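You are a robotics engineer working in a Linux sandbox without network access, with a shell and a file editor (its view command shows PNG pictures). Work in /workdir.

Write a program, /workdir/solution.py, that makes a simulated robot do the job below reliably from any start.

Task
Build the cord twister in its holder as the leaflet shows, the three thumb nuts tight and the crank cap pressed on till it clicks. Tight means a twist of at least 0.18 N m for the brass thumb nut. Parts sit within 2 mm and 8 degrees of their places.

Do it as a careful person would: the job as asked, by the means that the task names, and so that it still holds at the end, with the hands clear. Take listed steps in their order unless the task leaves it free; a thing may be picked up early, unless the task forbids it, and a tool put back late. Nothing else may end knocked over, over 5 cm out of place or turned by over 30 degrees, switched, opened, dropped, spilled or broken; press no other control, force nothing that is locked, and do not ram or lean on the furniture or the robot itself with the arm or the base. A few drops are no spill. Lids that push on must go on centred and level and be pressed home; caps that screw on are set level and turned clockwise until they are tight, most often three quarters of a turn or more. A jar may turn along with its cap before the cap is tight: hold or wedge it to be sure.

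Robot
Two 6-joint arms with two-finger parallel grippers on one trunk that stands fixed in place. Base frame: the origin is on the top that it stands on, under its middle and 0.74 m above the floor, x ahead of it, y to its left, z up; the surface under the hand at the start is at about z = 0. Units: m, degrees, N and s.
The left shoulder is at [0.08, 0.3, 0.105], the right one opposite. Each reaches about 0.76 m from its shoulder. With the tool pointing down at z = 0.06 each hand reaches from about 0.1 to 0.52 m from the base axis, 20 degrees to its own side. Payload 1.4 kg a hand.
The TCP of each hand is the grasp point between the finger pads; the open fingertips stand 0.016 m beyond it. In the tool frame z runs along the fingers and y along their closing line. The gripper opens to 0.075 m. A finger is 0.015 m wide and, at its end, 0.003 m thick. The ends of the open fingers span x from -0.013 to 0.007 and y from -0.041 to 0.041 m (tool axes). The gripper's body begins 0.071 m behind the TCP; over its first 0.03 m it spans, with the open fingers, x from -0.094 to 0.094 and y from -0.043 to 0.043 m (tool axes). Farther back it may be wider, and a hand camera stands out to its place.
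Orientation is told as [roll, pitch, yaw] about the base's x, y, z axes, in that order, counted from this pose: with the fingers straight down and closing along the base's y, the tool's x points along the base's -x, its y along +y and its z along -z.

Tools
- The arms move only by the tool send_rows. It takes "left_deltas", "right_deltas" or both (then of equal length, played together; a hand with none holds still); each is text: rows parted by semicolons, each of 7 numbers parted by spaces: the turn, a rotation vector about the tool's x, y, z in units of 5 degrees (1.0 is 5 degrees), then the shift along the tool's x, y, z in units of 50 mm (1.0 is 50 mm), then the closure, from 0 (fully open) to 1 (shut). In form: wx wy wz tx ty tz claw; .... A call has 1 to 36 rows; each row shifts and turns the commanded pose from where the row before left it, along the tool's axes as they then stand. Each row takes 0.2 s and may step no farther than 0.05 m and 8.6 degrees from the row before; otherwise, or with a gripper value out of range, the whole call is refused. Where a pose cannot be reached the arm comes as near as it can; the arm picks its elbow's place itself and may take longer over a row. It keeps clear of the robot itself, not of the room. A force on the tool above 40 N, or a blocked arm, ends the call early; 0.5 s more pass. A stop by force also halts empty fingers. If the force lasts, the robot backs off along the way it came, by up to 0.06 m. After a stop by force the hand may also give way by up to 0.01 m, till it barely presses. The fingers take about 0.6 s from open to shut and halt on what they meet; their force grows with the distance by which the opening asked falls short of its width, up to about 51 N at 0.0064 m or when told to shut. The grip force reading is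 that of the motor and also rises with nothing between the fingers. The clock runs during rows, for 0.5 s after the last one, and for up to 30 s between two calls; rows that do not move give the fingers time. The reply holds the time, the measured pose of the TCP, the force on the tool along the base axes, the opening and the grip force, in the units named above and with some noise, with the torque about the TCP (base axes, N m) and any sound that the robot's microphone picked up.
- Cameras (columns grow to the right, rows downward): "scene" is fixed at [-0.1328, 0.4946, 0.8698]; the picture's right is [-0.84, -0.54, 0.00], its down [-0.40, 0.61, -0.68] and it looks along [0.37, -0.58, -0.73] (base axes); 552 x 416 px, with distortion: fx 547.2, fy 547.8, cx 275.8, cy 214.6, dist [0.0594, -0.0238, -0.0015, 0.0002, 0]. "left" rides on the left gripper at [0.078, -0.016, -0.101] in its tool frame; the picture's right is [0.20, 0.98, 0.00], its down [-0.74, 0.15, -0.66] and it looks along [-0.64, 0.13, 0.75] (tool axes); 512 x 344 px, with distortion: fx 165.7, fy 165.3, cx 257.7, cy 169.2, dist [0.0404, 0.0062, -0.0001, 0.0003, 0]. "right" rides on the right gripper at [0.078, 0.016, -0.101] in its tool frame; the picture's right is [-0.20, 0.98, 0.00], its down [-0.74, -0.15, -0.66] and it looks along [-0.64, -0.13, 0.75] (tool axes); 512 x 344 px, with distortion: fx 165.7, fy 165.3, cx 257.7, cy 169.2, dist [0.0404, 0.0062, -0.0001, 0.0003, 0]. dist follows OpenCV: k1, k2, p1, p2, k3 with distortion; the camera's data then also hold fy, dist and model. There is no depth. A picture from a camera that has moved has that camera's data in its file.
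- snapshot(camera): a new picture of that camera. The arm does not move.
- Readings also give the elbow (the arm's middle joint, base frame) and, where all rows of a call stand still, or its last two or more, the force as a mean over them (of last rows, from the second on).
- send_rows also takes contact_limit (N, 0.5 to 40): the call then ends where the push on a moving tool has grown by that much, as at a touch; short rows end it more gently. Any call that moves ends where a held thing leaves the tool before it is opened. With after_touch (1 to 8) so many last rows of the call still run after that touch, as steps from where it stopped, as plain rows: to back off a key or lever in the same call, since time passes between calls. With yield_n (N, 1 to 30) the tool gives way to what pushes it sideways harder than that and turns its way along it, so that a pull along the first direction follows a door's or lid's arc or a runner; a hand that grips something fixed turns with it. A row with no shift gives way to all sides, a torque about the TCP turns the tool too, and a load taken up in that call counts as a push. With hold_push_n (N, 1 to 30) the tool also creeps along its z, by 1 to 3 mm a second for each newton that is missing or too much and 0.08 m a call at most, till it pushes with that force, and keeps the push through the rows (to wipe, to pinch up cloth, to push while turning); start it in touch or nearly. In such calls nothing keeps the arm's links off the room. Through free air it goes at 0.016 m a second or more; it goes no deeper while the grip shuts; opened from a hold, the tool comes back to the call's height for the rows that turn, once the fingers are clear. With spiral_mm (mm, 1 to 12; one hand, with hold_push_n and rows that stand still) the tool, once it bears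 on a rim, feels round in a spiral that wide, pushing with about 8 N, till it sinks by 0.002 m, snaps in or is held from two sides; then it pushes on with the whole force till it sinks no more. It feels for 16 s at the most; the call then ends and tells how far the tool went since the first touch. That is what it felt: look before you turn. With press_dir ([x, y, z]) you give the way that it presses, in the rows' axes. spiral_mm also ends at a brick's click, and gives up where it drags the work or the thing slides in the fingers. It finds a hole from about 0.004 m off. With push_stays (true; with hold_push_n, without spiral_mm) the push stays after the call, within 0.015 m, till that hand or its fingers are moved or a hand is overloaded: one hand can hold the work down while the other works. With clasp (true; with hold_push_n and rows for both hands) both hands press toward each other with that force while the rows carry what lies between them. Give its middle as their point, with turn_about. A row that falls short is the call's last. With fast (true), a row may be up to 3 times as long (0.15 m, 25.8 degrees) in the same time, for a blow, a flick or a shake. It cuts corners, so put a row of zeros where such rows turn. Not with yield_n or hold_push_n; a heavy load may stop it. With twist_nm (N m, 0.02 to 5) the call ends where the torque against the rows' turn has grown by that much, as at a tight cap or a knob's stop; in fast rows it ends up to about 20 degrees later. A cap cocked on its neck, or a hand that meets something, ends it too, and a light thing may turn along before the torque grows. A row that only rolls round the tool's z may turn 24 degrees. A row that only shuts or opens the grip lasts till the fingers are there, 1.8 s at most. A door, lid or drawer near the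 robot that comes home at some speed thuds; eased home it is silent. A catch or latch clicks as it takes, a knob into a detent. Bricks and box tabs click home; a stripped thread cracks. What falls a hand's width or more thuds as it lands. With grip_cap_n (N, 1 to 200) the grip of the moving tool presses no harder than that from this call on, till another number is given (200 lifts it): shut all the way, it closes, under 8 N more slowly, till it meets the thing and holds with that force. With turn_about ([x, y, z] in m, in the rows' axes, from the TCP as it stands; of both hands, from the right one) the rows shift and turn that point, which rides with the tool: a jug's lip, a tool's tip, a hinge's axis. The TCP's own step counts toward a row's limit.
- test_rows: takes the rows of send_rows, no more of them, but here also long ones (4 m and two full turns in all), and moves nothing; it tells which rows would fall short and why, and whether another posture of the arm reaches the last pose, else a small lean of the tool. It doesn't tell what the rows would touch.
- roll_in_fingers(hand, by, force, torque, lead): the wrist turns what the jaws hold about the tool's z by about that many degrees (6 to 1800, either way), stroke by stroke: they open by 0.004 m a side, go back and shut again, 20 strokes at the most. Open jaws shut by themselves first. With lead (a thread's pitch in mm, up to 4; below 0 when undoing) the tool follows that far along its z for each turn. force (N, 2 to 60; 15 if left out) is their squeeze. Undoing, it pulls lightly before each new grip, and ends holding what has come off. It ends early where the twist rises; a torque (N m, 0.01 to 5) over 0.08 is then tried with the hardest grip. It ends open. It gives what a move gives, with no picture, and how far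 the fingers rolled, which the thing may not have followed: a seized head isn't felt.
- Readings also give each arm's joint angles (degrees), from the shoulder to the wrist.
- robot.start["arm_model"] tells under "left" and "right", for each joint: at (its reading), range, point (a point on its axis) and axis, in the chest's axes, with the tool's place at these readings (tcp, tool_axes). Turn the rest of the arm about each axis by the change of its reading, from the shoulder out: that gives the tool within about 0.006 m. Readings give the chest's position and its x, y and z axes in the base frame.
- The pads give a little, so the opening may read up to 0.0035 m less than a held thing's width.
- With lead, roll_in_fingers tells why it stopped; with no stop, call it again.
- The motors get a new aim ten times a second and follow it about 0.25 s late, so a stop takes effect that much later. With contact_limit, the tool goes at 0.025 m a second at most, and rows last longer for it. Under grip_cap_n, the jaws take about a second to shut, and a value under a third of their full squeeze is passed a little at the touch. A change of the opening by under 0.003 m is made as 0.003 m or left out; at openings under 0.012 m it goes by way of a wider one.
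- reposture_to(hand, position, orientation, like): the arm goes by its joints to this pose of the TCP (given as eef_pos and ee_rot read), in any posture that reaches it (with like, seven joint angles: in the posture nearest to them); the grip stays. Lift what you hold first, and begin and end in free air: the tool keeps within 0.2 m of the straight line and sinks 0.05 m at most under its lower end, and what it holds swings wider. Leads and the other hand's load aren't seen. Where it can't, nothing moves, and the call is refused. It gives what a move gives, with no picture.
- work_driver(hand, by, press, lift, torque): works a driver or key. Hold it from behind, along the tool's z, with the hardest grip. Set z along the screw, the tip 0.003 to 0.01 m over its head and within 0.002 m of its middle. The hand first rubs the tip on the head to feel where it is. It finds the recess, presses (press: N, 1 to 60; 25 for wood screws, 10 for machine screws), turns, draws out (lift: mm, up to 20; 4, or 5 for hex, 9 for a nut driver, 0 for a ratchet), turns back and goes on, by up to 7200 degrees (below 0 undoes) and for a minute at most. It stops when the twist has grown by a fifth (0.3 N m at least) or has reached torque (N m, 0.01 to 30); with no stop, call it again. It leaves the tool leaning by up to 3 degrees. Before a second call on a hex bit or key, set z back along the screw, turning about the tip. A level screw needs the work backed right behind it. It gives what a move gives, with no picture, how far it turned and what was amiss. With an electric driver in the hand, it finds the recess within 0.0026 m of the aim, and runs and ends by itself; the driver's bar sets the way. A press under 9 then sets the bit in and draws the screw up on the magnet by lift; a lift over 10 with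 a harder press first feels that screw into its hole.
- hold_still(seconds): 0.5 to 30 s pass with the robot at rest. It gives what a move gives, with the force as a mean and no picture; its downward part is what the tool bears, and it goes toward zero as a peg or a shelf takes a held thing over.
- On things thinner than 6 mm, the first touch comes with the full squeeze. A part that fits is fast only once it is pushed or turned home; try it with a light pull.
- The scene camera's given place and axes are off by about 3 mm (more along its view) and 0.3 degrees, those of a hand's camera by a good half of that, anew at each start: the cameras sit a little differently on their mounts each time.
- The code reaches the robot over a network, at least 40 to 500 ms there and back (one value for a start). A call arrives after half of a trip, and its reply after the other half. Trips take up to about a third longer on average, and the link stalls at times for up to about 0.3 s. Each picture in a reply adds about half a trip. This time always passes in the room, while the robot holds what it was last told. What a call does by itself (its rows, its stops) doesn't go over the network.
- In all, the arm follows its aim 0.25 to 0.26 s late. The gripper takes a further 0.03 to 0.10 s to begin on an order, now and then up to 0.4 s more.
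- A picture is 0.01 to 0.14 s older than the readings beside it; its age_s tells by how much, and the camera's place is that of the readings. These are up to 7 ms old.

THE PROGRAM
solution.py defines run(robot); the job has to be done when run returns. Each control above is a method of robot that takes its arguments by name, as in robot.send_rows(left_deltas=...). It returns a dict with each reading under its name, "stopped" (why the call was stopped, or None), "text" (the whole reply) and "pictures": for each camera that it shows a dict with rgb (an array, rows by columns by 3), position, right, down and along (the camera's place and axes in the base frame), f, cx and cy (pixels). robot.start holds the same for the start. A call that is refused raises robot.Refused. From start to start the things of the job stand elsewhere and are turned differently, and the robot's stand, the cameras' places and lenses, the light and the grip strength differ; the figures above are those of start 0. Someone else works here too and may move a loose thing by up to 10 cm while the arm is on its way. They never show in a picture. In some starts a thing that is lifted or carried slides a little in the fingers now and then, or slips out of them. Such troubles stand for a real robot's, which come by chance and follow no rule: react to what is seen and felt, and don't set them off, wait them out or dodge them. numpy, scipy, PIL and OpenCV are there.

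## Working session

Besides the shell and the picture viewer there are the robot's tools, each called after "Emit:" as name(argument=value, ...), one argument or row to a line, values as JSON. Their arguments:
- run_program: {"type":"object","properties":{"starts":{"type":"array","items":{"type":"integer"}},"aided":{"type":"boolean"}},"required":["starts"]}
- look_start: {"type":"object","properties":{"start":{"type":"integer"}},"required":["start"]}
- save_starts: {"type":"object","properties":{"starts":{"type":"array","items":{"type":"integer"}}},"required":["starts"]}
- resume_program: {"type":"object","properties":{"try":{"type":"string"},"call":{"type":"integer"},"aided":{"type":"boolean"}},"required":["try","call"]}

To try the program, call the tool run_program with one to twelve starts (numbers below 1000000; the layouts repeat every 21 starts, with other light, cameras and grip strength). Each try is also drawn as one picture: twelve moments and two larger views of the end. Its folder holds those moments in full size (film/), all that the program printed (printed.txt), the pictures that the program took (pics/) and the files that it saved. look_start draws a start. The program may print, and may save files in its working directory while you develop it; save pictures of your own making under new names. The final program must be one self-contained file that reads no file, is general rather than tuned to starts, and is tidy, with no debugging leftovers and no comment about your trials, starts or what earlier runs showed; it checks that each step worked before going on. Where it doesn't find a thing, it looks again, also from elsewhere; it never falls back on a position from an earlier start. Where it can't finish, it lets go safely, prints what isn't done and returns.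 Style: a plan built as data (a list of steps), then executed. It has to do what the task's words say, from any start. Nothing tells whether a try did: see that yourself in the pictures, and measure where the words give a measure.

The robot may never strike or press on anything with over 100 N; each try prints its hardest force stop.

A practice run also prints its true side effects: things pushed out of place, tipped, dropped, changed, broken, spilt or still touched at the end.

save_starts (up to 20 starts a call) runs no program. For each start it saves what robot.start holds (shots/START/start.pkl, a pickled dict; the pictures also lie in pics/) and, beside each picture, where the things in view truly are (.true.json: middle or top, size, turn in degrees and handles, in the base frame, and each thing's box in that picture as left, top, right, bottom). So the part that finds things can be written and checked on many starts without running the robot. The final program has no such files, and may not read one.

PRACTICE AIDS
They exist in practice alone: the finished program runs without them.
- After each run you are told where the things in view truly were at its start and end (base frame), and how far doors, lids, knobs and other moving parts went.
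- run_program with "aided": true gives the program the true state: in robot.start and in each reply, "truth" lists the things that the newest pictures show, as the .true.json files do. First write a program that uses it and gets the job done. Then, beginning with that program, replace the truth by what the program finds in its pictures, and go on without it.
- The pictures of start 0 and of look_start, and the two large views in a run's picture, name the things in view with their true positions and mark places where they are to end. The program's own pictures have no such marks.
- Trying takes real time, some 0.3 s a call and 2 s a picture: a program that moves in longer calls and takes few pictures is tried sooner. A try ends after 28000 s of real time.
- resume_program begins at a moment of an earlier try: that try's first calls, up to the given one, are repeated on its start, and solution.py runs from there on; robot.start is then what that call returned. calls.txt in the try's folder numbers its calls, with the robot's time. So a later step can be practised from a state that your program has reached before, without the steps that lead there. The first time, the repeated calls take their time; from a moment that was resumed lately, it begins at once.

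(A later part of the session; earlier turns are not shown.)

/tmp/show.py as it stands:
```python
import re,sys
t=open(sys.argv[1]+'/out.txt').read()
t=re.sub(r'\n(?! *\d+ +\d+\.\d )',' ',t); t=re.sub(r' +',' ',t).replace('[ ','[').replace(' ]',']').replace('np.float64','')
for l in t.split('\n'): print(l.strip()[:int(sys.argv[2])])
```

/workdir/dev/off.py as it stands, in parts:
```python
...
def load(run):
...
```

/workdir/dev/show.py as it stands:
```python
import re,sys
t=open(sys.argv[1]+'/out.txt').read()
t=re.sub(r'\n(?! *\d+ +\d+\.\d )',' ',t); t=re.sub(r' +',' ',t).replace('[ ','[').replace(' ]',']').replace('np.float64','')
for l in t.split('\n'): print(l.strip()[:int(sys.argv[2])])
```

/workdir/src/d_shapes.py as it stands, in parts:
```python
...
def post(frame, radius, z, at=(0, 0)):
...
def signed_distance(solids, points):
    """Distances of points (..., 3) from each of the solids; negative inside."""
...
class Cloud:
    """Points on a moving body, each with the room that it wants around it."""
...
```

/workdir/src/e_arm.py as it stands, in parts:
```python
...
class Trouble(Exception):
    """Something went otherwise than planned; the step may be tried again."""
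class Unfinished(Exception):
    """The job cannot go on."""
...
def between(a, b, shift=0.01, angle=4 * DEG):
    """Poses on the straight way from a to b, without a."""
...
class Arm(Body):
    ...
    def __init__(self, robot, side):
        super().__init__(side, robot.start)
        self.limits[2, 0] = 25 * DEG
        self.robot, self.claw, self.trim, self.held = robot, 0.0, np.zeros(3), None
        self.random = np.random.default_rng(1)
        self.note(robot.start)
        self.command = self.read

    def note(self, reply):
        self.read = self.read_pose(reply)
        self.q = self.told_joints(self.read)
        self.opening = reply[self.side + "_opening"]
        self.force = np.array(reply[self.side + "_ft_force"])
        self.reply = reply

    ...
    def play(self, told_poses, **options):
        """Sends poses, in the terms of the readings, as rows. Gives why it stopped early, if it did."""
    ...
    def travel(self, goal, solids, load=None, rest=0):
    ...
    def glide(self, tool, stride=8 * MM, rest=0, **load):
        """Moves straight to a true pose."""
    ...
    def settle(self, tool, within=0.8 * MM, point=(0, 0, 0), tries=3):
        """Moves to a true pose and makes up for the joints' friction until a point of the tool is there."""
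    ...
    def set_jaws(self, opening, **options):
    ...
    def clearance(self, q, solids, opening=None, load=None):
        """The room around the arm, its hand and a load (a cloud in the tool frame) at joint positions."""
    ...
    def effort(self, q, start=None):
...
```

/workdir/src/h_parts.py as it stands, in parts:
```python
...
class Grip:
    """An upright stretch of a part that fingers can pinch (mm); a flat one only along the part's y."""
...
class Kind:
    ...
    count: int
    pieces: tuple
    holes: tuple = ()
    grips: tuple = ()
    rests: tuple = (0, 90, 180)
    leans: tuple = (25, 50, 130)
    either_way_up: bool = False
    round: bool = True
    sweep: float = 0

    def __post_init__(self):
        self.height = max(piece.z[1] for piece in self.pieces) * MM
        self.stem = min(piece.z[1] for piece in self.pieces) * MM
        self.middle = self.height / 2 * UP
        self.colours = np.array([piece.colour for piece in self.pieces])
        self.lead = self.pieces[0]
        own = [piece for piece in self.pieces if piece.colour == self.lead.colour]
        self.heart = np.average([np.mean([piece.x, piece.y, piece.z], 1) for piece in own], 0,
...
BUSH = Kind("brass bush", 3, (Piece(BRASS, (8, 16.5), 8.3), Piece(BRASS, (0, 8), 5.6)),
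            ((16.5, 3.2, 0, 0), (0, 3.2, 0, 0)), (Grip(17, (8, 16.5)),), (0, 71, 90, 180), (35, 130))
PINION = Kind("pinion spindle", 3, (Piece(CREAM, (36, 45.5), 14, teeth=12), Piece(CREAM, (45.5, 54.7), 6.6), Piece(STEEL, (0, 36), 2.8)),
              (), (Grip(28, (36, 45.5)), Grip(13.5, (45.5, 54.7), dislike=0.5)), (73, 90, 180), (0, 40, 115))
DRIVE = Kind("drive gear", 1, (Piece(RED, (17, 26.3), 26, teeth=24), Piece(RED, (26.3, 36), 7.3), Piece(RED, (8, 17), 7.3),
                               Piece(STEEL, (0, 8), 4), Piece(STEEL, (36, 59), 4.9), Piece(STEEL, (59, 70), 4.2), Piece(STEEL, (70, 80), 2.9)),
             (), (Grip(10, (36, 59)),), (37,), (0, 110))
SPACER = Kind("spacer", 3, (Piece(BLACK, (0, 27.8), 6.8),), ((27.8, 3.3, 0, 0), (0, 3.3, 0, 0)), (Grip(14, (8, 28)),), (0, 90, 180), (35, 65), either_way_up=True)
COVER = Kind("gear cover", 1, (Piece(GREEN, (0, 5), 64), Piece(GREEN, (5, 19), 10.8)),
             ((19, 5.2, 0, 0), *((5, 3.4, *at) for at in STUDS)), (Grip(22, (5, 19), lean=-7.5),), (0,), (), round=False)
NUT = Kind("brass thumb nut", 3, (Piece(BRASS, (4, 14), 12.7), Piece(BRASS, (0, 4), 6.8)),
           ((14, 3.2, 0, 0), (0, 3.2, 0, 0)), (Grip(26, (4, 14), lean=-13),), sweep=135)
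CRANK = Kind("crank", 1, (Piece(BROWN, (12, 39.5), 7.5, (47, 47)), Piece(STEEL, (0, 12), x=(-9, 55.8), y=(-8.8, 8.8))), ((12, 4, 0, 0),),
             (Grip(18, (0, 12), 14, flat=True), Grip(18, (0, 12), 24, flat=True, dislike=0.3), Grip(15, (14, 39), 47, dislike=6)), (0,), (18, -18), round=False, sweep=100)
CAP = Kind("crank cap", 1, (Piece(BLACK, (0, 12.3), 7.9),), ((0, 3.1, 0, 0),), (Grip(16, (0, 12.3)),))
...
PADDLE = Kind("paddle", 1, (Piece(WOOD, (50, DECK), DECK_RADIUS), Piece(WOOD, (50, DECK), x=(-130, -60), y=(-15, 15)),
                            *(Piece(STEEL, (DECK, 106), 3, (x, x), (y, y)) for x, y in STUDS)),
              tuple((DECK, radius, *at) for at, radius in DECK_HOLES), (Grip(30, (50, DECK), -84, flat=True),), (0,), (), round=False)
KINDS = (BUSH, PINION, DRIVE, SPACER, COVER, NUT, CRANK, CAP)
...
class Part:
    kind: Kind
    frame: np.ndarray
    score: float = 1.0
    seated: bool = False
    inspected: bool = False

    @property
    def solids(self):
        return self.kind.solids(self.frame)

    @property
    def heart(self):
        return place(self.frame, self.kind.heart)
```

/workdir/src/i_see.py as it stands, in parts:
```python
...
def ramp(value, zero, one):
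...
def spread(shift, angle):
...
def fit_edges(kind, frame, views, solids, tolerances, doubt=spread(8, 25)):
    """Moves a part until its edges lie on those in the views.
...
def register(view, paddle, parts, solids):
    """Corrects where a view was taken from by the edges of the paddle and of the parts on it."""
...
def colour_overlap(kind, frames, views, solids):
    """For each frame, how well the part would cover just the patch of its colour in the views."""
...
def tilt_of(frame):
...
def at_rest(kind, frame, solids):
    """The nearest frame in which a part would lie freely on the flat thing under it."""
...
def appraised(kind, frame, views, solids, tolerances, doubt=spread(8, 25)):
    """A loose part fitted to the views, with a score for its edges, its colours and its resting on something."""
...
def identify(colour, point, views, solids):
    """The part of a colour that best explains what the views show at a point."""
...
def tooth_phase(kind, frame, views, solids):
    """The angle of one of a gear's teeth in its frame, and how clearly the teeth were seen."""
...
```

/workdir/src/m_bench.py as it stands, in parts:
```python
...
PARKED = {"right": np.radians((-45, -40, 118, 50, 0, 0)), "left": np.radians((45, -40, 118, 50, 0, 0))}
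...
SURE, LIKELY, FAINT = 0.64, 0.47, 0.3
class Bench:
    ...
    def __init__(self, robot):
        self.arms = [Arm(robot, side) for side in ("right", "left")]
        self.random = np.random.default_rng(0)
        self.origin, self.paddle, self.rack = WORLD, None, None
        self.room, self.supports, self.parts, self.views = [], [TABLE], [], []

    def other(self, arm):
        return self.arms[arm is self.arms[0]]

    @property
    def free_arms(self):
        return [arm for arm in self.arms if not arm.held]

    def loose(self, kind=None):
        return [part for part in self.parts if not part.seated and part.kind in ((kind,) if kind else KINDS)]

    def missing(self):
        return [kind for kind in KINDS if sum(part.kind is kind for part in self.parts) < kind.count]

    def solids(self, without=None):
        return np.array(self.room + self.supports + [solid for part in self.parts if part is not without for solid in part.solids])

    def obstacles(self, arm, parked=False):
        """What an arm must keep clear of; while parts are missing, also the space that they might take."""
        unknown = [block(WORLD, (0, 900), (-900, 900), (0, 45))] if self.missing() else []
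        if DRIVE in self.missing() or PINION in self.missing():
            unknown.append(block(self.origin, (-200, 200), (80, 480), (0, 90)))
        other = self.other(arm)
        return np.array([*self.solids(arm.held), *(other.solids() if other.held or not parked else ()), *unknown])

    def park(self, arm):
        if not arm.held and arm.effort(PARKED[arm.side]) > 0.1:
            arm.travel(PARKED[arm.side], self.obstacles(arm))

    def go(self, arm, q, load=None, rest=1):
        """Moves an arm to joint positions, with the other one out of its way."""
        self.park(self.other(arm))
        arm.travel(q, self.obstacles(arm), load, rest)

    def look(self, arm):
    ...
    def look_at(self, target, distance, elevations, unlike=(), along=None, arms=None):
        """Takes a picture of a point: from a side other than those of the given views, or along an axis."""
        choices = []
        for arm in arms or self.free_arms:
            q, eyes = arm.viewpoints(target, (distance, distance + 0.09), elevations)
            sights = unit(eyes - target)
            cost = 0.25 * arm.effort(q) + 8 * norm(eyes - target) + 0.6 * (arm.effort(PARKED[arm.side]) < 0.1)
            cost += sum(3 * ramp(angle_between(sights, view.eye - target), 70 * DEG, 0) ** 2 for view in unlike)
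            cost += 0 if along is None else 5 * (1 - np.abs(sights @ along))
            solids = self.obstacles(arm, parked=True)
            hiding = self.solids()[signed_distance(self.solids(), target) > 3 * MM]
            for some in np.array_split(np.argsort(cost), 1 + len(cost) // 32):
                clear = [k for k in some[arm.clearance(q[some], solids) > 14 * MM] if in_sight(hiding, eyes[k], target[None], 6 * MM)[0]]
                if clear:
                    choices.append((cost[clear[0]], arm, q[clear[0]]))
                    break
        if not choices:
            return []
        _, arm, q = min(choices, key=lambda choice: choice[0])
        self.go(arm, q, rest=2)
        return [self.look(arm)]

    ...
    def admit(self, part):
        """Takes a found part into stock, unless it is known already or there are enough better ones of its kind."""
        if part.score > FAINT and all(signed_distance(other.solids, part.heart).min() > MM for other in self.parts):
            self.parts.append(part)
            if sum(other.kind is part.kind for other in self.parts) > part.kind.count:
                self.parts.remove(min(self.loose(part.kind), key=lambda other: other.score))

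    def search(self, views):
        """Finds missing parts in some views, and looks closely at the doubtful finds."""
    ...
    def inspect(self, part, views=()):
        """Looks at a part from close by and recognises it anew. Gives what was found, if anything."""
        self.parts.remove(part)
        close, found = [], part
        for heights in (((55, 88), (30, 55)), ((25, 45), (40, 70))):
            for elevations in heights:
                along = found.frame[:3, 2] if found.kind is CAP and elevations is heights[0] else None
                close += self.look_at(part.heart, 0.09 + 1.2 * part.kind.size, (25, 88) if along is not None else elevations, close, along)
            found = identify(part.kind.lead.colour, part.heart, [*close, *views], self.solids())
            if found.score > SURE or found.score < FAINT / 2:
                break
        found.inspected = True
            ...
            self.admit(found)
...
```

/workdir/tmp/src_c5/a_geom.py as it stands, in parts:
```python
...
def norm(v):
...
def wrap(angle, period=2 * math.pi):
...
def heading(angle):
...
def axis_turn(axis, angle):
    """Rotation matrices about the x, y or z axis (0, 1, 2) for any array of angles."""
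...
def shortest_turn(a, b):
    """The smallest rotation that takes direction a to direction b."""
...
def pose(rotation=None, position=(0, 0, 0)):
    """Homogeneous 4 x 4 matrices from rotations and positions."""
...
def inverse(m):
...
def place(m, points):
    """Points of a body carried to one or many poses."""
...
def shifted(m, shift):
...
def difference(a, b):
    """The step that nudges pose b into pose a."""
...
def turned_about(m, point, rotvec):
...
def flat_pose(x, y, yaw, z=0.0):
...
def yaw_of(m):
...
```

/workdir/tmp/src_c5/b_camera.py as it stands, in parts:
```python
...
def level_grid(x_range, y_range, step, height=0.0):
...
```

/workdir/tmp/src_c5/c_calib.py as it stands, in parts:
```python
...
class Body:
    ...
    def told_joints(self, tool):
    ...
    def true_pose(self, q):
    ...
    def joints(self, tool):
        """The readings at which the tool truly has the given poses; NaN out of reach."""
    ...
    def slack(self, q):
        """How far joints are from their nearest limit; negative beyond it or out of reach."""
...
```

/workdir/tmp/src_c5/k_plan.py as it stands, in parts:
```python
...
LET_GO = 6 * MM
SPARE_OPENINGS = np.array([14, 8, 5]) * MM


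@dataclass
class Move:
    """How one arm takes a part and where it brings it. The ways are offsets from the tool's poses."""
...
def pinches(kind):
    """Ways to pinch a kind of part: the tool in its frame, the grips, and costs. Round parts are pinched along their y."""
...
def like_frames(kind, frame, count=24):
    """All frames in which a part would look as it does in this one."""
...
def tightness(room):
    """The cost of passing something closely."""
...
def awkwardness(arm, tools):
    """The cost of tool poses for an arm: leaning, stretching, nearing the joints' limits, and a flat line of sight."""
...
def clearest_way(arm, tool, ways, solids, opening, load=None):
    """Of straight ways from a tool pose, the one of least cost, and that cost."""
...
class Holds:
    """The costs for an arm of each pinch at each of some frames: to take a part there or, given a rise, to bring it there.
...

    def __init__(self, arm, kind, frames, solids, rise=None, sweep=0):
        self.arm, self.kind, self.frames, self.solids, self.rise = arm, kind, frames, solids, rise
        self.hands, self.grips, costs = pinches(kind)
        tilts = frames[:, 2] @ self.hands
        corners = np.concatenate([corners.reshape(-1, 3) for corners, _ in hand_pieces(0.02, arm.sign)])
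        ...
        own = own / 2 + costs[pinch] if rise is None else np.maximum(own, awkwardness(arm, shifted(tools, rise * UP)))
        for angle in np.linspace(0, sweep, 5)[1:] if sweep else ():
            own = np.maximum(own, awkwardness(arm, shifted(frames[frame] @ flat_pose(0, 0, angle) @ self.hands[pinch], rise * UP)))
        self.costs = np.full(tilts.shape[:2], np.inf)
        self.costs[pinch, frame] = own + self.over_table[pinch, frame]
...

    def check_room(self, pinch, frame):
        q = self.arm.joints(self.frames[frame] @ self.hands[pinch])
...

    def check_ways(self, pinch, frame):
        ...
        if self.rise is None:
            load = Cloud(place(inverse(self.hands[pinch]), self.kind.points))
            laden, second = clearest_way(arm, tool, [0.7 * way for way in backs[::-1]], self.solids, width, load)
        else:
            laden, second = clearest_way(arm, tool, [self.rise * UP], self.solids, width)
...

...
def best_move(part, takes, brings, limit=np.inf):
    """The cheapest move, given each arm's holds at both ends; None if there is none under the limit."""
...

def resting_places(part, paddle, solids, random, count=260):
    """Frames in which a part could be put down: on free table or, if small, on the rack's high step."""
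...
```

```bash
cd /workdir; python dev/show.py runs/035_start2 330 | head -9; python dev/show.py runs/033_start2 200 | grep -E "MOVE|range|inhand"; python dev/show.py runs/028_start2 120 | grep -v truth; ls runs/038_start2/pics | head -4; cat runs/038_start2/pics/*.json | head -c 500; echo; python - <<'E'
import pickle
D=pickle.load(open('runs/008_start2/data.pkl','rb'))
c=[c for c in D['calls'] if c[1]=='send_rows'][3]; print(c[3].keys()); print(c[3]['text']); print(D['start']['arm_model']['right']['range'])
E
grep -h "MOVE" runs/0[12]*_start2/out.txt | cut -c1-140 | sort -u -k3,8 | head -30
```

```text
20 777.4 stroke 0 None [-0.84 1.49 -3.37 -1.26 0.22 -179.98] -0.0:0.03 0.2:0.08 -0.0:0.04 -0.1:0.10 -0.1:0.05 0.2:0.08 0.0:0.01 0.2:0.07 0.1:0.09 0.2:0.01 0.0:0.02 -0.1:0.04 0.1:0.07 0.4:0.12 -0.3:0.05 [([295, -55, 100], 81.0, 0)] [([347, -55, 96], -90.0, 0)]
40 806.4 stroke 1 None [-1.7 2.87 -3.52 -0.92 1.74 -179.57] 0.0:0.05 -0.0:-0.02 0.1:0.06 0.4:0.04 0.2:0.06 0.2:0.07 0.3:0.10 0.2:-0.02 -0.0:0.09 0.4:0.07 0.1:0.04 0.5:0.12 0.1:0.06 -0.2:0.04 0.2:0.11 [([295, -55, 99], -99.0, 0)] [([347, -55, 96], -90.0, 0)]
60 835.0 stroke 2 None [-2.48 4.29 -4.75 -0.84 2.25 -179.55] 0.1:0.07 0.0:0.09 -0.0:0.02 0.2:0.11 0.3:0.05 0.2:0.06 0.4:0.12 0.4:0.10 0.5:0.07 0.5:0.07 0.7:0.08 0.8:0.11 0.2:0.01 0.2:0.06 0.3:0.12 [([296, -56, 99], 82.0, 0)] [([347, -56, 96], -90.0, 0)]
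68 849.4 stroke 3 None [-0.55 -5.29 -3.63 -0.57 0.18 -34.22] 0.7:0.09 1.1:0.14 1.5:0.19 [([296, -55, 99], 50.0, 0)] [([347, -56, 96], -90.0, 0)]
68 849.4 STATE s5d call 68
71 851.7 1.5 0.3 0.15 [([296, -55, 99], 50.0, 0)] [([347, -56, 96], -90.0, 0)]
73 853.2 3.0 1.2 0.21 [([296, -55, 99], 49.0, 0)] [([347, -56, 96], -90.0, 0)]
75 854.7 4.5 2.7 0.2 [([296, -55, 99], 48.0, 0)] [([347, -56, 96], -90.0, 0)]
77 856.2 6.0 3.7 0.21 [([296, -55, 99], 47.0, 0)] [([347, -56, 96], -91.0, 0)]
0 0.0 MOVE brass thumb nut right 5.7 grip 26 [-7. -0. 21.12] leans 29 29 camx 0.5 [143.16 -96.48 0.]
15 580.3 MOVE brass thumb nut right 0.4 grip 26 [3.62 -0. 22.52] leans 14 14 camx -0.3 [286.13 -52.37 92.]
15 580.3 range -100 100
27 600.7 inhand reg [-0.02 0.68 0.72] fit [0.21 0.27 0.8 0.09 -0.25 -0.02] 0.85 sd [0.38 0.75 0.66]

496_right.json
496_right.png
498_right.json
498_right.png
{"position": [0.381, -0.085, 0.2811], "right": [-0.6208, -0.7822, -0.0525], "down": [-0.7107, 0.5333, 0.4588], "along": [-0.3309, 0.3221, -0.887], "f": 165.7, "cx": 257.7, "cy": 169.2, "fy": 165.3, "dist": [0.0404, 0.0062, -0.0001, 0.0003, 0], "model": "radial", "age_s": 0.047}{"position": [0.3814, -0.085, 0.2718], "right": [-0.6219, -0.7817, -0.0468], "down": [-0.7085, 0.5362, 0.4588], "along": [-0.3335, 0.3185, -0.8873], "f": 165.7, "cx": 257.7, "cy": 169.2, "fy": 165.3, "dist": [0.0404, 0.006
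dict_keys(['stopped', 'text', 't', 'left_eef_pos', 'left_ee_rot', 'left_ft_force', 'left_mean force', 'left_ft_torque', 'left_opening', 'left_finger_force', 'left_joint angles', 'left_elbow', 'right_eef_pos', 'right_ee_rot', 'right_ft_force', 'right_mean force', 'right_ft_torque', 'right_opening', 'right_finger_force', 'right_joint angles', 'right_elbow', "right joints allow a turn about the tool's z of", 'chest position', 'chest axes'])
t: 11.3
left_eef_pos: [0.2312, 0.4665, 0.2342]
left_ee_rot: [-0.1, -52.1, 44.6]
left_ft_force: [0.7, 0.4, 0.3]
left_mean force: [0.63, -0.38, 0.83]
left_ft_torque: [0.0, 0.01, -0.01]
left_opening: 0.075
left_finger_force: 0.1
left_joint angles: [-44.1, -40.3, 0.0, 118.1, 50.1, 90.3, 0.3]
left_elbow: [-0.0481, 0.1949, 0.3061]
right_eef_pos: [0.3322, -0.5124, 0.1588]
right_ee_rot: [-2.4, 10.3, 73.2]
right_ft_force: [-1.4, 1.5, -1.8]
right_mean force: [-2.68, 0.84, -1.85]
right_ft_torque: [0.02, -0.01, -0.03]
right_opening: 0.075
right_finger_force: 0.0
right_joint angles: [-26.1, 9.3, 0.0, 89.3, 77.3, 99.8, -99.9]
right_elbow: [0.1161, -0.3279, 0.3659]
right joints allow a turn about the tool's z of: [230.0, -10.0]
chest position: [-0.0002, -0.0002, 0.1049]
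chest axes: [[1.0, 0.0, 0.0], [0.0, 1.0, 0.0], [0.0, 0.0, 1.0]]
[[-148.0, 173.0], [-88.0, 118.0], [0.0, 0.0], [2.0, 175.0], [-88.0, 88.0], [2.0, 178.0], [-118.0, 118.0]]
  78  369.9 MOVE drive gear left 0.0 grip 10 [-16.71  -0.    52.34] leans 22 22 camx 0.4 [338. -56.  51.]
  27  407.0 MOVE drive gear left 0.1 grip 10 [-19.64  -0.    56.43] leans 22 22 camx 0.4 [338. -56.  51.]
  63  519.2 MOVE gear cover right -0.3 grip 22 [-4.92 -0.   23.35] leans 14 14 camx 0.3 [338. -56.  87.]
   0    0.0 MOVE gear cover right 0.5 grip 22 [ 7.27  0.   22.55] leans 22 22 camx -0.4 [338. -56.  87.]
   2  526.1 MOVE gear cover right 0.9 grip 22 [ 4.92  0.   23.35] leans 14 14 camx -0.3 [338. -56.  87.]
   0    0.0 MOVE pinion spindle left 1.0 grip 13.5 [-47.37  -0.    39.35] leans 18 59 camx 0.9 [373.91 -58.51  31.5 ]
  38  320.9 MOVE pinion spindle left 2.1 grip 28 [39.98  0.   15.35] leans 3 1 camx 0.0 [168.35 123.42  13.87]
   0    0.0 MOVE pinion spindle left 3.8 grip 13.5 [-49.22  -0.    37.31] leans 15 64 camx 0.9 [373.91 -58.51  31.5 ]
  21  282.8 MOVE pinion spindle right -0.2 grip 28 [-40.4   -0.    19.32] leans 16 7 camx -0.1 [192.71 143.83  13.87]
  37  311.1 MOVE pinion spindle right 0.7 grip 28 [-39.4   -0.    34.75] leans 27 59 camx 0.9 [322.22 -23.64  31.5 ]
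  58  336.0 MOVE pinion spindle right 1.9 grip 13.5 [-47.37  -0.    39.35] leans 33 59 camx 0.9 [317.87 -85.85  31.5 ]
   2  373.7 MOVE pinion spindle right 2.5 grip 13.5 [ 7.14 -0.   63.23] leans 7 7 camx -0.1 [322.22 -23.64  31.5 ]
  23  289.2 MOVE pinion spindle right 3.5 grip 28 [-40.95   0.    14.97] leans 16 2 camx -0.1 [ 179.38 -107.71   14.  ]
   0    0.0 MOVE spacer left 0.0 grip 14 [-5.61 -0.   27.55] leans 22 22 camx 0.4 [367.08 -12.89  59.  ]
  21  465.5 MOVE spacer right -0.1 grip 14 [ 2.78 -0.   26.15] leans 7 7 camx -0.1 [ 360.8  -102.74   59.  ]
```

```bash
cd /workdir; cp -r src tmp/src_c6; python - <<'E'
p='src/k_plan.py'; s=open(p).read()
i=s.index('def resting_places'); s=s[:i]+'''class Planner:
    """Finds moves for one part among the things on the bench."""

    def __init__(self, bench, part, solids=None):
        self.bench, self.part, self.kind = bench, part, part.kind
        self.solids = bench.solids(part) if solids is None else solids
        self.takes = self.holds(like_frames(part.kind, part.frame))
        for holds in self.takes:
            holds.shun(bench.failed_grasps)

    def holds(self, frames, rise=None, sweep=0):
        return [Holds(arm, self.kind, frames, self.solids, rise, sweep) for arm in self.bench.free_arms]

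    def pick_up(self):
        return best_move(self.part, self.takes, self.takes)

    def towards(self, seat, at_once=True):
        """The next move that takes the part towards a seat, and whether it ends there.

        Where no single grasp serves well, the part is first put down elsewhere, turned so that the next grasp does.
        """
        part, takes = self.part, self.takes
        seats = self.holds(seat.frames(self.bench.origin), seat.rise * MM, seat.sweep * DEG)
        best = best_move(part, takes, seats) if at_once else None
        direct, limit = True, best.cost - 2.5 if best else np.inf
        if limit < 1.5:
            return best, direct
        stops = [[self.holds(like_frames(self.kind, frame, 8 if abs(frame[2, 2]) > 0.9 else 2), rise) for rise in (RELAY_RISE, None)]
                 for frame in self.bench.resting_places(part)]

        def onward(stop):
            return min(min(map(least_cost, stop[1], seats)), 9 + 2 * min(np.sort(holds.costs.min(1))[:60].clip(0, 5).mean() for holds in stop[1]))

        for _ in range(min(25, len(stops))):
            bounds = [min(map(least_cost, takes, stop[0])) + onward(stop) for stop in stops]
            if min(bounds) >= limit - 0.3:
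                break
            stop = stops.pop(np.argmin(bounds))
            move = best_move(part, takes, stop[0], limit - onward(stop))
            if move:
                best_move(part, stop[1], seats, limit - move.cost)
                if move.cost + onward(stop) < limit:
                    best, direct, limit = move, False, move.cost + onward(stop)
        return best, direct


def widest_stroke(arm, part, solids):
    """How an arm can best turn a nut on its stud: the move that begins a stroke, and the stroke's angle."""
    best, frames = (None, 0), part.frame @ spins(72)
    for lean in (-13, -6, -20, 0):
        rotation = axis_turn(1, lean * DEG) @ TOOL_DOWN
        hand = pose(rotation, (11 * UP - 8 * rotation[:, 2]) * MM)
        q = arm.joints(shifted(frames @ hand, np.array([0, 20])[:, None, None] * MM * UP))
        free = (arm.slack(q).min(0) > 5 * DEG) & (arm.clearance(np.nan_to_num(q[0]), solids, NUT_OPENING) > MM)
        runs, count = ndimage.label(np.tile(free, 2))
        for run in (np.flatnonzero(runs == k + 1) for k in range(count)):
            angle = (len(run) - 1) // 6 * 30 * DEG
            if angle > best[1]:
                start = frames[run[len(run) // 2 + round(angle / DEG / 10)] % 72]
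                best = Move(arm, part, NUT.grips[0], hand, 0, start, NUT_OPENING, 20 * MM * UP, None, start, 20 * MM * UP), angle
    return best
'''
s=s.replace('''SPARE_OPENINGS = np.array([14, 8, 5]) * MM
''','''SPARE_OPENINGS = np.array([14, 8, 5]) * MM
RELAY_RISE = 15 * MM
NUT_OPENING = 36 * MM
''')
s=s.replace('''
    @property
    def load(self):
        return Cloud(place(inverse(self.hand), self.part.kind.points))
''','')
s=s.replace('''    def __init__(self, arm, kind, frames, solids, rise=None, sweep=0):
        self.arm, self.kind, self.frames, self.solids, self.rise = arm, kind, frames, solids, rise
        self.hands, self.grips, costs = pinches(kind)
''','''    def __init__(self, arm, kind, frames, solids, rise=None, sweep=0, choices=None):
        self.arm, self.kind, self.frames, self.solids, self.rise = arm, kind, frames, solids, rise
        self.hands, self.grips, costs = choices or pinches(kind)
''')
s=s.replace('''        for angle in np.linspace(0, sweep, 5)[1:] if sweep else ():
            own = np.maximum(own, awkwardness(arm, shifted(frames[frame] @ flat_pose(0, 0, angle) @ self.hands[pinch], rise * UP)))
''','''        if sweep:
            turns = pose(axis_turn(2, np.outer((1, -1), np.linspace(0, sweep, 5))))[:, :, None]
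            own = np.maximum(own, awkwardness(arm, shifted(frames[frame] @ turns @ self.hands[pinch], rise * UP / 2)).max(1).min(0))
''')
s=s.replace('''    def check_room(self''','''    def shun(self, failures):
        """Makes tool poses near those of failed grasps dearer."""
        for failed in failures:
            near = inverse(failed) @ self.frames @ self.hands[:, None]
            self.costs += 2.5 * (norm(near[..., :3, 3]) < 25 * MM) * (np.trace(near[..., :3, :3], axis1=-2, axis2=-1) > 2.8)

    def check_room(self''')
s=s.replace('''            load = Cloud(place(inverse(self.hands[pinch]), self.kind.points))
            laden, second = clearest_way(arm, tool, [0.7 * way for way in backs[::-1]], self.solids, width, load)
''','''            load, lifts = Cloud(place(inverse(self.hands[pinch]), self.kind.points)), [0.7 * way for way in backs[::-1]]
            sunk = self.kind.points[signed_distance(self.solids, place(self.frames[frame], self.kind.points)).min(1) < -2.5 * MM]
            if len(sunk) and self.frames[frame][2, 2] > 0.9:
                lifts = [(sunk[:, 2].max() + 20 * MM) * UP]
            laden, second = clearest_way(arm, tool, lifts, self.solids, width, load)
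''')
open(p,'w').write(s)

p='src/h_parts.py'; s=open(p).read()
s=s.replace("    sweep: float = 0\n","").replace(", sweep=135)",")").replace(", round=False, sweep=100)",", round=False)")
s=s.replace("(Grip(26, (4, 14), lean=-13),)","(Grip(26, (4, 14)),)")
s=s.replace("    inspected: bool = False\n","    inspected: bool = False\n    confirmed: bool = False\n")
open(p,'w').write(s)

p='src/e_arm.py'; s=open(p).read()
s=s.replace("        self.random = np.random.default_rng(1)\n","        self.random, self.clicked = np.random.default_rng(1), False\n")
s=s.replace('''        self.force = np.array(reply[self.side + "_ft_force"])
''','''        self.twist = reply[self.side + "_ft_torque"][2]
        self.clicked |= any(sound in line for line in reply["text"].split("\\n") if "heard" in line for sound in ("snap", "click"))
''')
open(p,'w').write(s)

p='src/m_bench.py'; s=open(p).read()
s=s.replace('''self.room, self.supports, self.parts, self.views = [], [TABLE], [], []
''','''self.room, self.supports, self.parts, self.views = [], [TABLE], [], []
        self.failed_grasps, self.lost_at = [], None
''')
s=s.replace('''        return np.array(self.room + self.supports + [solid for part in self.parts if part is not without for solid in part.solids])

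    def obstacles(self, arm, parked=False):
        """What an arm must keep clear of; while parts are missing, also the space that they might take."""
''','''        """All that stands on the table, with the arms that hold something; without a given part and the arm that holds it."""
        things = [part.solids for part in self.parts if part is not without]
        things += [arm.solids() for arm in self.arms if arm.held and arm.held is not without]
        return np.array(sum(things, self.room + self.supports))

    def obstacles(self, arm):
        """What an arm must keep clear of; while parts are missing, also the space that they might take."""
''')
s=s.replace('''        other = self.other(arm)
        return np.array([*self.solids(arm.held), *(other.solids() if other.held or not parked else ()), *unknown])

    def park(self, arm):
        if not arm.held and arm.effort(PARKED[arm.side]) > 0.1:
            arm.travel(PARKED[arm.side], self.obstacles(arm))

    def go(self, arm, q, load=None, rest=1):
        """Moves an arm to joint positions, with the other one out of its way."""
        self.park(self.other(arm))
        arm.travel(q, self.obstacles(arm), load, rest)
''','''        return np.array([*self.solids(arm.held), *unknown])

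    def park(self, arm):
        if not arm.held and arm.effort(PARKED[arm.side]) > 0.15:
            arm.travel(PARKED[arm.side], np.r_[self.obstacles(arm), self.other(arm).solids()])

    def go(self, arm, q, load=None, rest=1):
        """Moves an arm to joint positions, with the other one out of its way."""
        self.park(self.other(arm))
        arm.travel(q, np.r_[self.obstacles(arm), self.other(arm).solids()], load, rest)
''')
s=s.replace("self.obstacles(arm, parked=True)","self.obstacles(arm)")
s=s.replace('''        if part.score > FAINT and all(signed_distance(other.solids, part.heart).min() > MM for other in self.parts):
''','''        alike = [other for other in self.parts if other.kind.lead.colour == part.kind.lead.colour]
        if part.score > FAINT and all(signed_distance(other.solids, part.heart).min() > MM for other in alike):
''')
s=s.replace('''        self.parts.remove(part)
        close, found = [], part
''','''        self.parts.remove(part)
        close, found, self.lost_at = [], part, part.heart
''')
s+='''
    def seek(self, kinds):
        """Looks again for missing parts: where one was last seen, low under the paddle, then all over the table."""
        middle = place(self.origin, 18 * MM * UP)
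        near = middle if self.lost_at is None else self.lost_at * (1, 1, 0) + 30 * MM * UP
        spots = place(self.origin, level_grid((-0.19, 0.2), (-0.29, 0.33), 0.15, 20 * MM)).reshape(-1, 3)
        stations = [(middle, 0.13, (12, 30))] + [(spot, 0.17, (35, 85)) for spot in sorted(spots, key=lambda spot: norm(spot - near))]
        for target, distance, elevations in [(near + 0.06 * UP, 0.15, (40, 88))] * (self.lost_at is not None) + stations:
            if not set(kinds) & set(self.missing()):
                break
            views = []
            for _ in range(3 + (target is middle)):
                views += self.look_at(target, distance, elevations, views)
            self.search(views)

    def resting_places(self, part, more_tilts=(), count=260):
        """Frames in which a part could be put down: on free table or, if small, on the rack's high step."""
        kind, random, solids = part.kind, self.random, self.solids(part)
        tilts = [tilt for tilt in kind.rests if tilt < 180 or part.frame[2, 2] < -0.7] + [90] * (90 in kind.rests) + list(more_tilts)
        turns = axis_turn(2, random.uniform(0, 2 * math.pi, count)) @ axis_turn(1, np.radians(random.choice(tilts, count)))
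        spots = place(self.origin, random.uniform((-0.22, -0.28, 0), (-0.13, 0.32, 0), (count, 3)))
        if kind.size < 0.02:
            spots[::3] = place(self.rack, random.choice(RACK_SPOTS, len(spots[::3])) * MM)
        frames = pose(turns, spots - turns @ kind.middle)
        frames[:, 2, 3] += spots[:, 2] - place(frames, kind.points)[..., 2].min(1)
        around = signed_distance(solids, place(frames, kind.middle))
        around[signed_distance(solids, spots - MM * UP) < 0] = np.inf
        return frames[around.min(1) > kind.size + 12 * MM]
'''
open(p,'w').write(s)
E
cat > src/n_work.py <<'E'


# ---------------------------------------------------------------- handling one part

FINE = (2.5, 1.6, 1, 0.7, 0.5)
PRESENT = 0.35


class Stuck(Trouble):
    """A held part did not go into its seat."""


def realigned(kind, old, new):
    """A part's new frame, spun like the old one if its spin cannot be seen."""
    if not kind.round:
        return new
    if new[:3, 2] @ old[:3, 2] < 0:
        new = new @ pose(TOOL_DOWN, kind.height * UP)
    return pose(shortest_turn(old[:3, 2], new[:3, 2]) @ old[:3, :3], new[:3, 3])


class Handling:
    """One arm bringing one part to a goal frame. Heights and misses are in mm from that goal."""

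    def __init__(self, bench, move):
        self.bench, self.move, self.arm, self.part, self.kind = bench, move, move.arm, move.part, move.part.kind
        self.hand, self.goal = move.hand, move.goal
        self.offset, self.doubt, self.retreat = np.zeros(3), np.eye(3), None

    @property
    def around(self):
        return self.bench.solids(self.part)

    @property
    def frame(self):
        """Where the held part is, by the joints and by what the last picture added to them."""
        return shifted(self.arm.tool, self.offset) @ inverse(self.hand)

    def tool_at(self, height, spin=0.0):
        return shifted(self.goal @ flat_pose(0, 0, spin) @ self.hand, height * MM * UP)

    def reach(self):
        arm, move = self.arm, self.move
        if arm.opening > move.opening + 2 * MM:
            arm.set_jaws(move.opening)
        self.bench.go(arm, arm.joints(shifted(move.start @ move.hand, move.way_in)))
        if arm.opening < move.opening - 2 * MM:
            arm.set_jaws(move.opening)

    def grasp(self):
        """Goes to the part, makes sure that it is still there, and closes on it."""
        arm, kind, move, part, bench = self.arm, self.kind, self.move, self.part, self.bench
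        self.reach()
        view = bench.look(arm)
        doubt = spread((2, 2, 0.3), (0.3, 0.3, 3) if abs(part.frame[2, 2]) > 0.999 else 1.5)
        frame = realigned(kind, move.start, fit_edges(kind, part.frame, [view], self.around, FINE, doubt)[0])
        if not (part.confirmed or part.seated) and colour_overlap(kind, frame[None], [view], self.around)[0] < PRESENT:
            found = bench.inspect(part)
            if found:
                found.confirmed = norm(found.heart - part.heart) < 3 * MM
            raise Trouble(f"a {kind.name} was not seen where it had been")
        pick = frame @ move.hand
        self.retreat = shifted(pick, move.way_in)
        arm.glide(shifted(pick, 0.25 * move.way_in), 12 * MM)
        arm.settle(pick)
        arm.set_jaws(0, grip_cap_n=200)
        if not -5.5 * MM < arm.opening - move.grip.width * MM < 2.5 * MM:
            raise Trouble(f"the fingers missed a {kind.name}")
        held = inverse(arm.tool) @ frame
        held[:3, :3] = shortest_turn(held[:3, 2], held[:3, 2] * (1, 0, 1)) @ held[:3, :3]
        held[1, 3] -= place(held, np.array([move.grip.x, 0, np.mean(move.grip.z)]) * MM)[1]
        self.hand = inverse(held)

    def take(self):
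        self.grasp()
        self.arm.held, self.part.seated, self.retreat = self.part, False, None
        self.arm.glide(shifted(self.arm.tool, self.move.way_up), 6 * MM)

    def sight(self):
        """A picture from the hand, tied to the paddle if that is in its holder."""
        arm, bench = self.arm, self.bench
        view = bench.look(arm)
        if bench.paddle.seated:
            marks = [part for part in bench.parts if part.seated and part.kind in (COVER, SPACER) and part is not self.part]
            register(view, bench.origin, marks, np.r_[self.around, self.kind.solids(self.frame)])
            self.offset = (view.pose @ inverse(arm.mount))[:3, 3] - arm.tool[:3, 3]
        return view

    def miss(self, look=True):
        if look:
            self.sight()
        return (self.frame[:3, 3] - self.goal[:3, 3]) / MM

    def measure(self):
        """Finds how the part sits in the fingers; it may have slid or swung there."""
        kind, view, tool = self.kind, self.sight(), shifted(self.arm.tool, self.offset)
        axes, upright = np.kron(np.eye(2), tool[:3, :3]), spread((0, 0, 1.5), (0, 0, 0 if kind.round else 1.5))
        fits = [fit_edges(kind, self.frame, [view], self.around, FINE, axes @ spread((1, 0.6, 1), (0.7, 2, 0.7)) @ axes.T + upright)]
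        for swing in (0, -12, 12):
            guess = turned_about(self.frame, place(tool, 8 * MM * UP), swing * DEG * tool[:3, 1])
            wide = axes @ spread((5, 0.6, 5), (0.7, 10, 0.7)) @ axes.T + upright
            frame, score, doubt = fit_edges(kind, guess, [view], self.around, (8, 6, 4) + FINE, wide)
            fits.append((frame, score - 0.08, doubt))
        frame, _, doubt = max(fits, key=lambda fit: fit[1])
        frame = realigned(kind, self.frame, frame)
        lever = np.c_[np.eye(3), np.cross(np.eye(3), frame[:3, 3] - place(frame, kind.heart)).T] / MM
        self.hand, self.doubt = inverse(frame) @ tool, lever @ doubt @ lever.T
        return view

    def carry(self, rise):
        """Brings the part over its goal and measures it there."""
        arm, load = self.arm, Cloud(place(inverse(self.hand), self.kind.points))
        self.bench.go(arm, arm.joints(self.tool_at(rise)), load)
        self.measure()
        if arm.clearance(np.nan_to_num(arm.joints(self.tool_at(0))), self.around)[0] < -1.5 * MM:
            raise Trouble(f"a {self.kind.name} has slid too far in the fingers")
        arm.trim = 0.8 * (arm.true_pose(arm.told_joints(arm.command))[:3, 3] - arm.tool[:3, 3]) - self.offset

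    def hover(self, height, within, tries=3):
        """Holds the part over its goal, correcting by sight."""
        for _ in range(tries):
            self.arm.glide(self.tool_at(height), 4 * MM, rest=1)
            miss = self.miss() - height * UP
            self.arm.trim = self.arm.trim - 0.7 * miss * MM
            if norm(miss[:2]) < within:
                break

    def aim(self, height, force=0.0, spin=0.0, aside=(0, 0, 0)):
        return self.arm.aim(shifted(self.tool_at(height, spin), np.multiply(aside, MM)), -force * UP, inverse(self.hand)[:3, 3])

    def press(self, height, force=0.0):
        goal = self.aim(height, force)
        self.arm.move([*between(self.arm.command, goal, 2.5 * MM), goal, goal])

    def sweep(self, start, end, height, force=0.0, step=8 * DEG, **options):
        """Turns the hand about the goal's axis. Gives why it stopped early, if it did."""
        spins = np.linspace(start, end, 1 + max(1, math.ceil(abs(end - start) / step)))[1:]
        return self.arm.play([self.aim(height, force, spin) for spin in spins], **options)

    def stir(self, height, force, size):
        """Rubs the part round on what it has met."""
        ring = [self.aim(height, force, size * DEG * math.sin(1.5 * angle), size * heading(angle)) for angle in np.arange(17) * math.pi / 4]
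        self.arm.move([*between(self.arm.command, ring[0], 2.5 * MM), *ring[1:], *[self.aim(height, force)] * 2])

    def feel_in(self, mouth, taps=12, reach=0.9):
        """Taps the part on the mouth of its seat, each time where it most likely fits, until it sinks in."""
        arm, random = self.arm, self.bench.random
        self.hover(mouth + 5, 2.0, 2)
        errors = random.multivariate_normal(np.zeros(3), 1.5 * self.doubt + 0.3 * np.eye(3), 3000)
        weights = np.ones(len(errors))
        for tap in range(taps):
            weights /= weights.sum()
            choices = -errors[random.choice(len(errors), 150, p=weights), :2]
            gaps = choices[:, None] + errors[:, :2]
            aim = np.r_[choices[(np.exp(-dot(gaps, gaps) / 2) @ weights).argmax()], -weights @ errors[:, 2]]
            rows = [self.aim(mouth + height, force, aside=aim) for height, force in
                    ((4, 0), (4, 0), (2.6, 0), (1.3, 0), (0, 0), (0, 0.8), (0, 1.6), (0, 2.5), (0, 2.5))]
            arm.move([*between(arm.command, rows[0], 4 * MM), *rows[1:]])
            miss = self.miss() - mouth * UP
            if miss[2] < aim[2] - 2.5:
                arm.move([self.aim(mouth - depth, 2, aside=(*miss[:2], aim[2])) for depth in (3, 4.5, 6, 6, 6)])
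                miss = self.miss(False) - mouth * UP
                if miss[2] < aim[2] - 5:
                    self.hand = inverse(self.goal) @ shifted(self.tool_at(0), np.r_[miss[:2], aim[2]] * MM)
                    return
            if abs(miss[2] - aim[2]) > 2.5:
                errors = errors * 1.2 - (miss[2] - aim[2]) * UP
            weights *= 1 - 0.85 * ramp(norm((errors + miss)[:, :2]), reach + 0.4, reach - 0.4)
            weights *= (np.exp(-(errors[:, 2] + miss[2]) ** 2) + 0.02) ** (0.2 if tap else 1)
            arm.trim = arm.trim + 0.5 * (aim - miss) * (1, 1, 0) * MM
        raise Stuck(f"a {self.kind.name} did not find its seat")

    def lower(self, end=0.0, force=2.0, step=10.0, steer=0.0):
        """Lowers the part in steps to a height and presses it there, stirring it wherever it sticks."""
        start = self.miss(False)[2]
        for height in np.linspace(start, end, 2 + int(max(start - end, 0) / step))[1:]:
            last = height == end
            self.press(height, force * last)
            for stirs in range(4):
                miss = self.miss(steer > 0 or last)
                self.arm.trim = self.arm.trim - steer * miss * (1, 1, 0) * MM
                if miss[2] < height + (2.5 if last else 4):
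                    break
                if stirs == 3:
                    raise Stuck(f"a {self.kind.name} stuck {miss[2]:.0f} mm over its seat")
                self.stir(height, force + stirs, 1 + stirs)

    def withdraw(self, rise):
        if norm(self.miss(False)[:2]) < 20 and self.miss(False)[2] < rise:
            self.arm.glide(shifted(self.arm.tool, (rise - self.miss(False)[2]) * MM * UP), 3 * MM)

    def release(self):
        arm, tool = self.arm, self.arm.tool
        arm.trim = np.zeros(3)
        arm.glide(tool)
        arm.set_jaws(self.move.grip.width * MM + LET_GO)
        arm.held, self.part.frame, self.retreat = None, self.goal, shifted(tool, self.move.way_out)
        arm.glide(self.retreat)
        self.retreat = None

    def confirm(self):
        """Checks by sight that the released part is at its goal."""
        self.hand = inverse(self.goal) @ shifted(self.arm.tool, self.offset)
        view = self.sight()
        frame = fit_edges(self.kind, self.goal, [view], self.around, FINE, spread((0.3, 0.3, 3), 0.5))[0]
        if abs(frame[2, 3] - self.goal[2, 3]) > 2.5 * MM or colour_overlap(self.kind, frame[None], [view], self.around)[0] < PRESENT:
            raise Trouble(f"a {self.kind.name} was not seen in its seat")
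        self.part.seated = True

    def lay_down(self):
        """Puts the held part on the free spot that is its goal, and sees how it has come to lie."""
        self.carry(RELAY_RISE / MM)
        lowest = place(self.goal, self.kind.points)[:, 2].min()
        self.arm.glide(self.tool_at(-0.5), 4 * MM, rest=1)
        self.release()
        part, view = self.part, self.bench.look(self.arm)
        frame = fit_edges(self.kind, self.goal, [view], self.around, (4,) + FINE, spread((4, 4, 0.5), (3, 3, 8)))[0]
        found = appraised(self.kind, realigned(self.kind, self.goal, frame), [view], self.around, FINE, spread(0.5, 1))
        part.frame, part.confirmed = realigned(self.kind, self.goal, found.frame), False
        part.inspected = found.score > SURE and norm(part.heart - place(self.goal, self.kind.heart)) < 5 * MM
        part.score = found.score if part.inspected else LIKELY

    def abandon(self):
        """Empties the hand after a trouble, and leaves the part to be looked at again."""
        arm, part, bench = self.arm, self.part, self.bench
        if arm.held and arm.opening > 2 * MM:
            self.withdraw(60 if self.kind in (SPACER, COVER, PINION) else 30)
            bench.failed_grasps.append(self.move.start @ self.move.hand)
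            frames = np.concatenate([like_frames(self.kind, frame, 2) for frame in bench.resting_places(part, (0,))])
            holds = Holds(arm, self.kind, frames, self.around, RELAY_RISE, choices=(self.hand[None], np.array([self.move.grip]), np.zeros(1)))
            holds.costs += 4 * (0 not in self.kind.rests) * (frames[:, 2, 2] > 0.99)
            move = best_move(part, [holds], [holds])
            if not move:
                raise Trouble(f"no place was found for a {self.kind.name}")
            self.goal, self.move = move.goal, replace(self.move, way_out=move.way_out)
            return self.lay_down()
        if arm.held:
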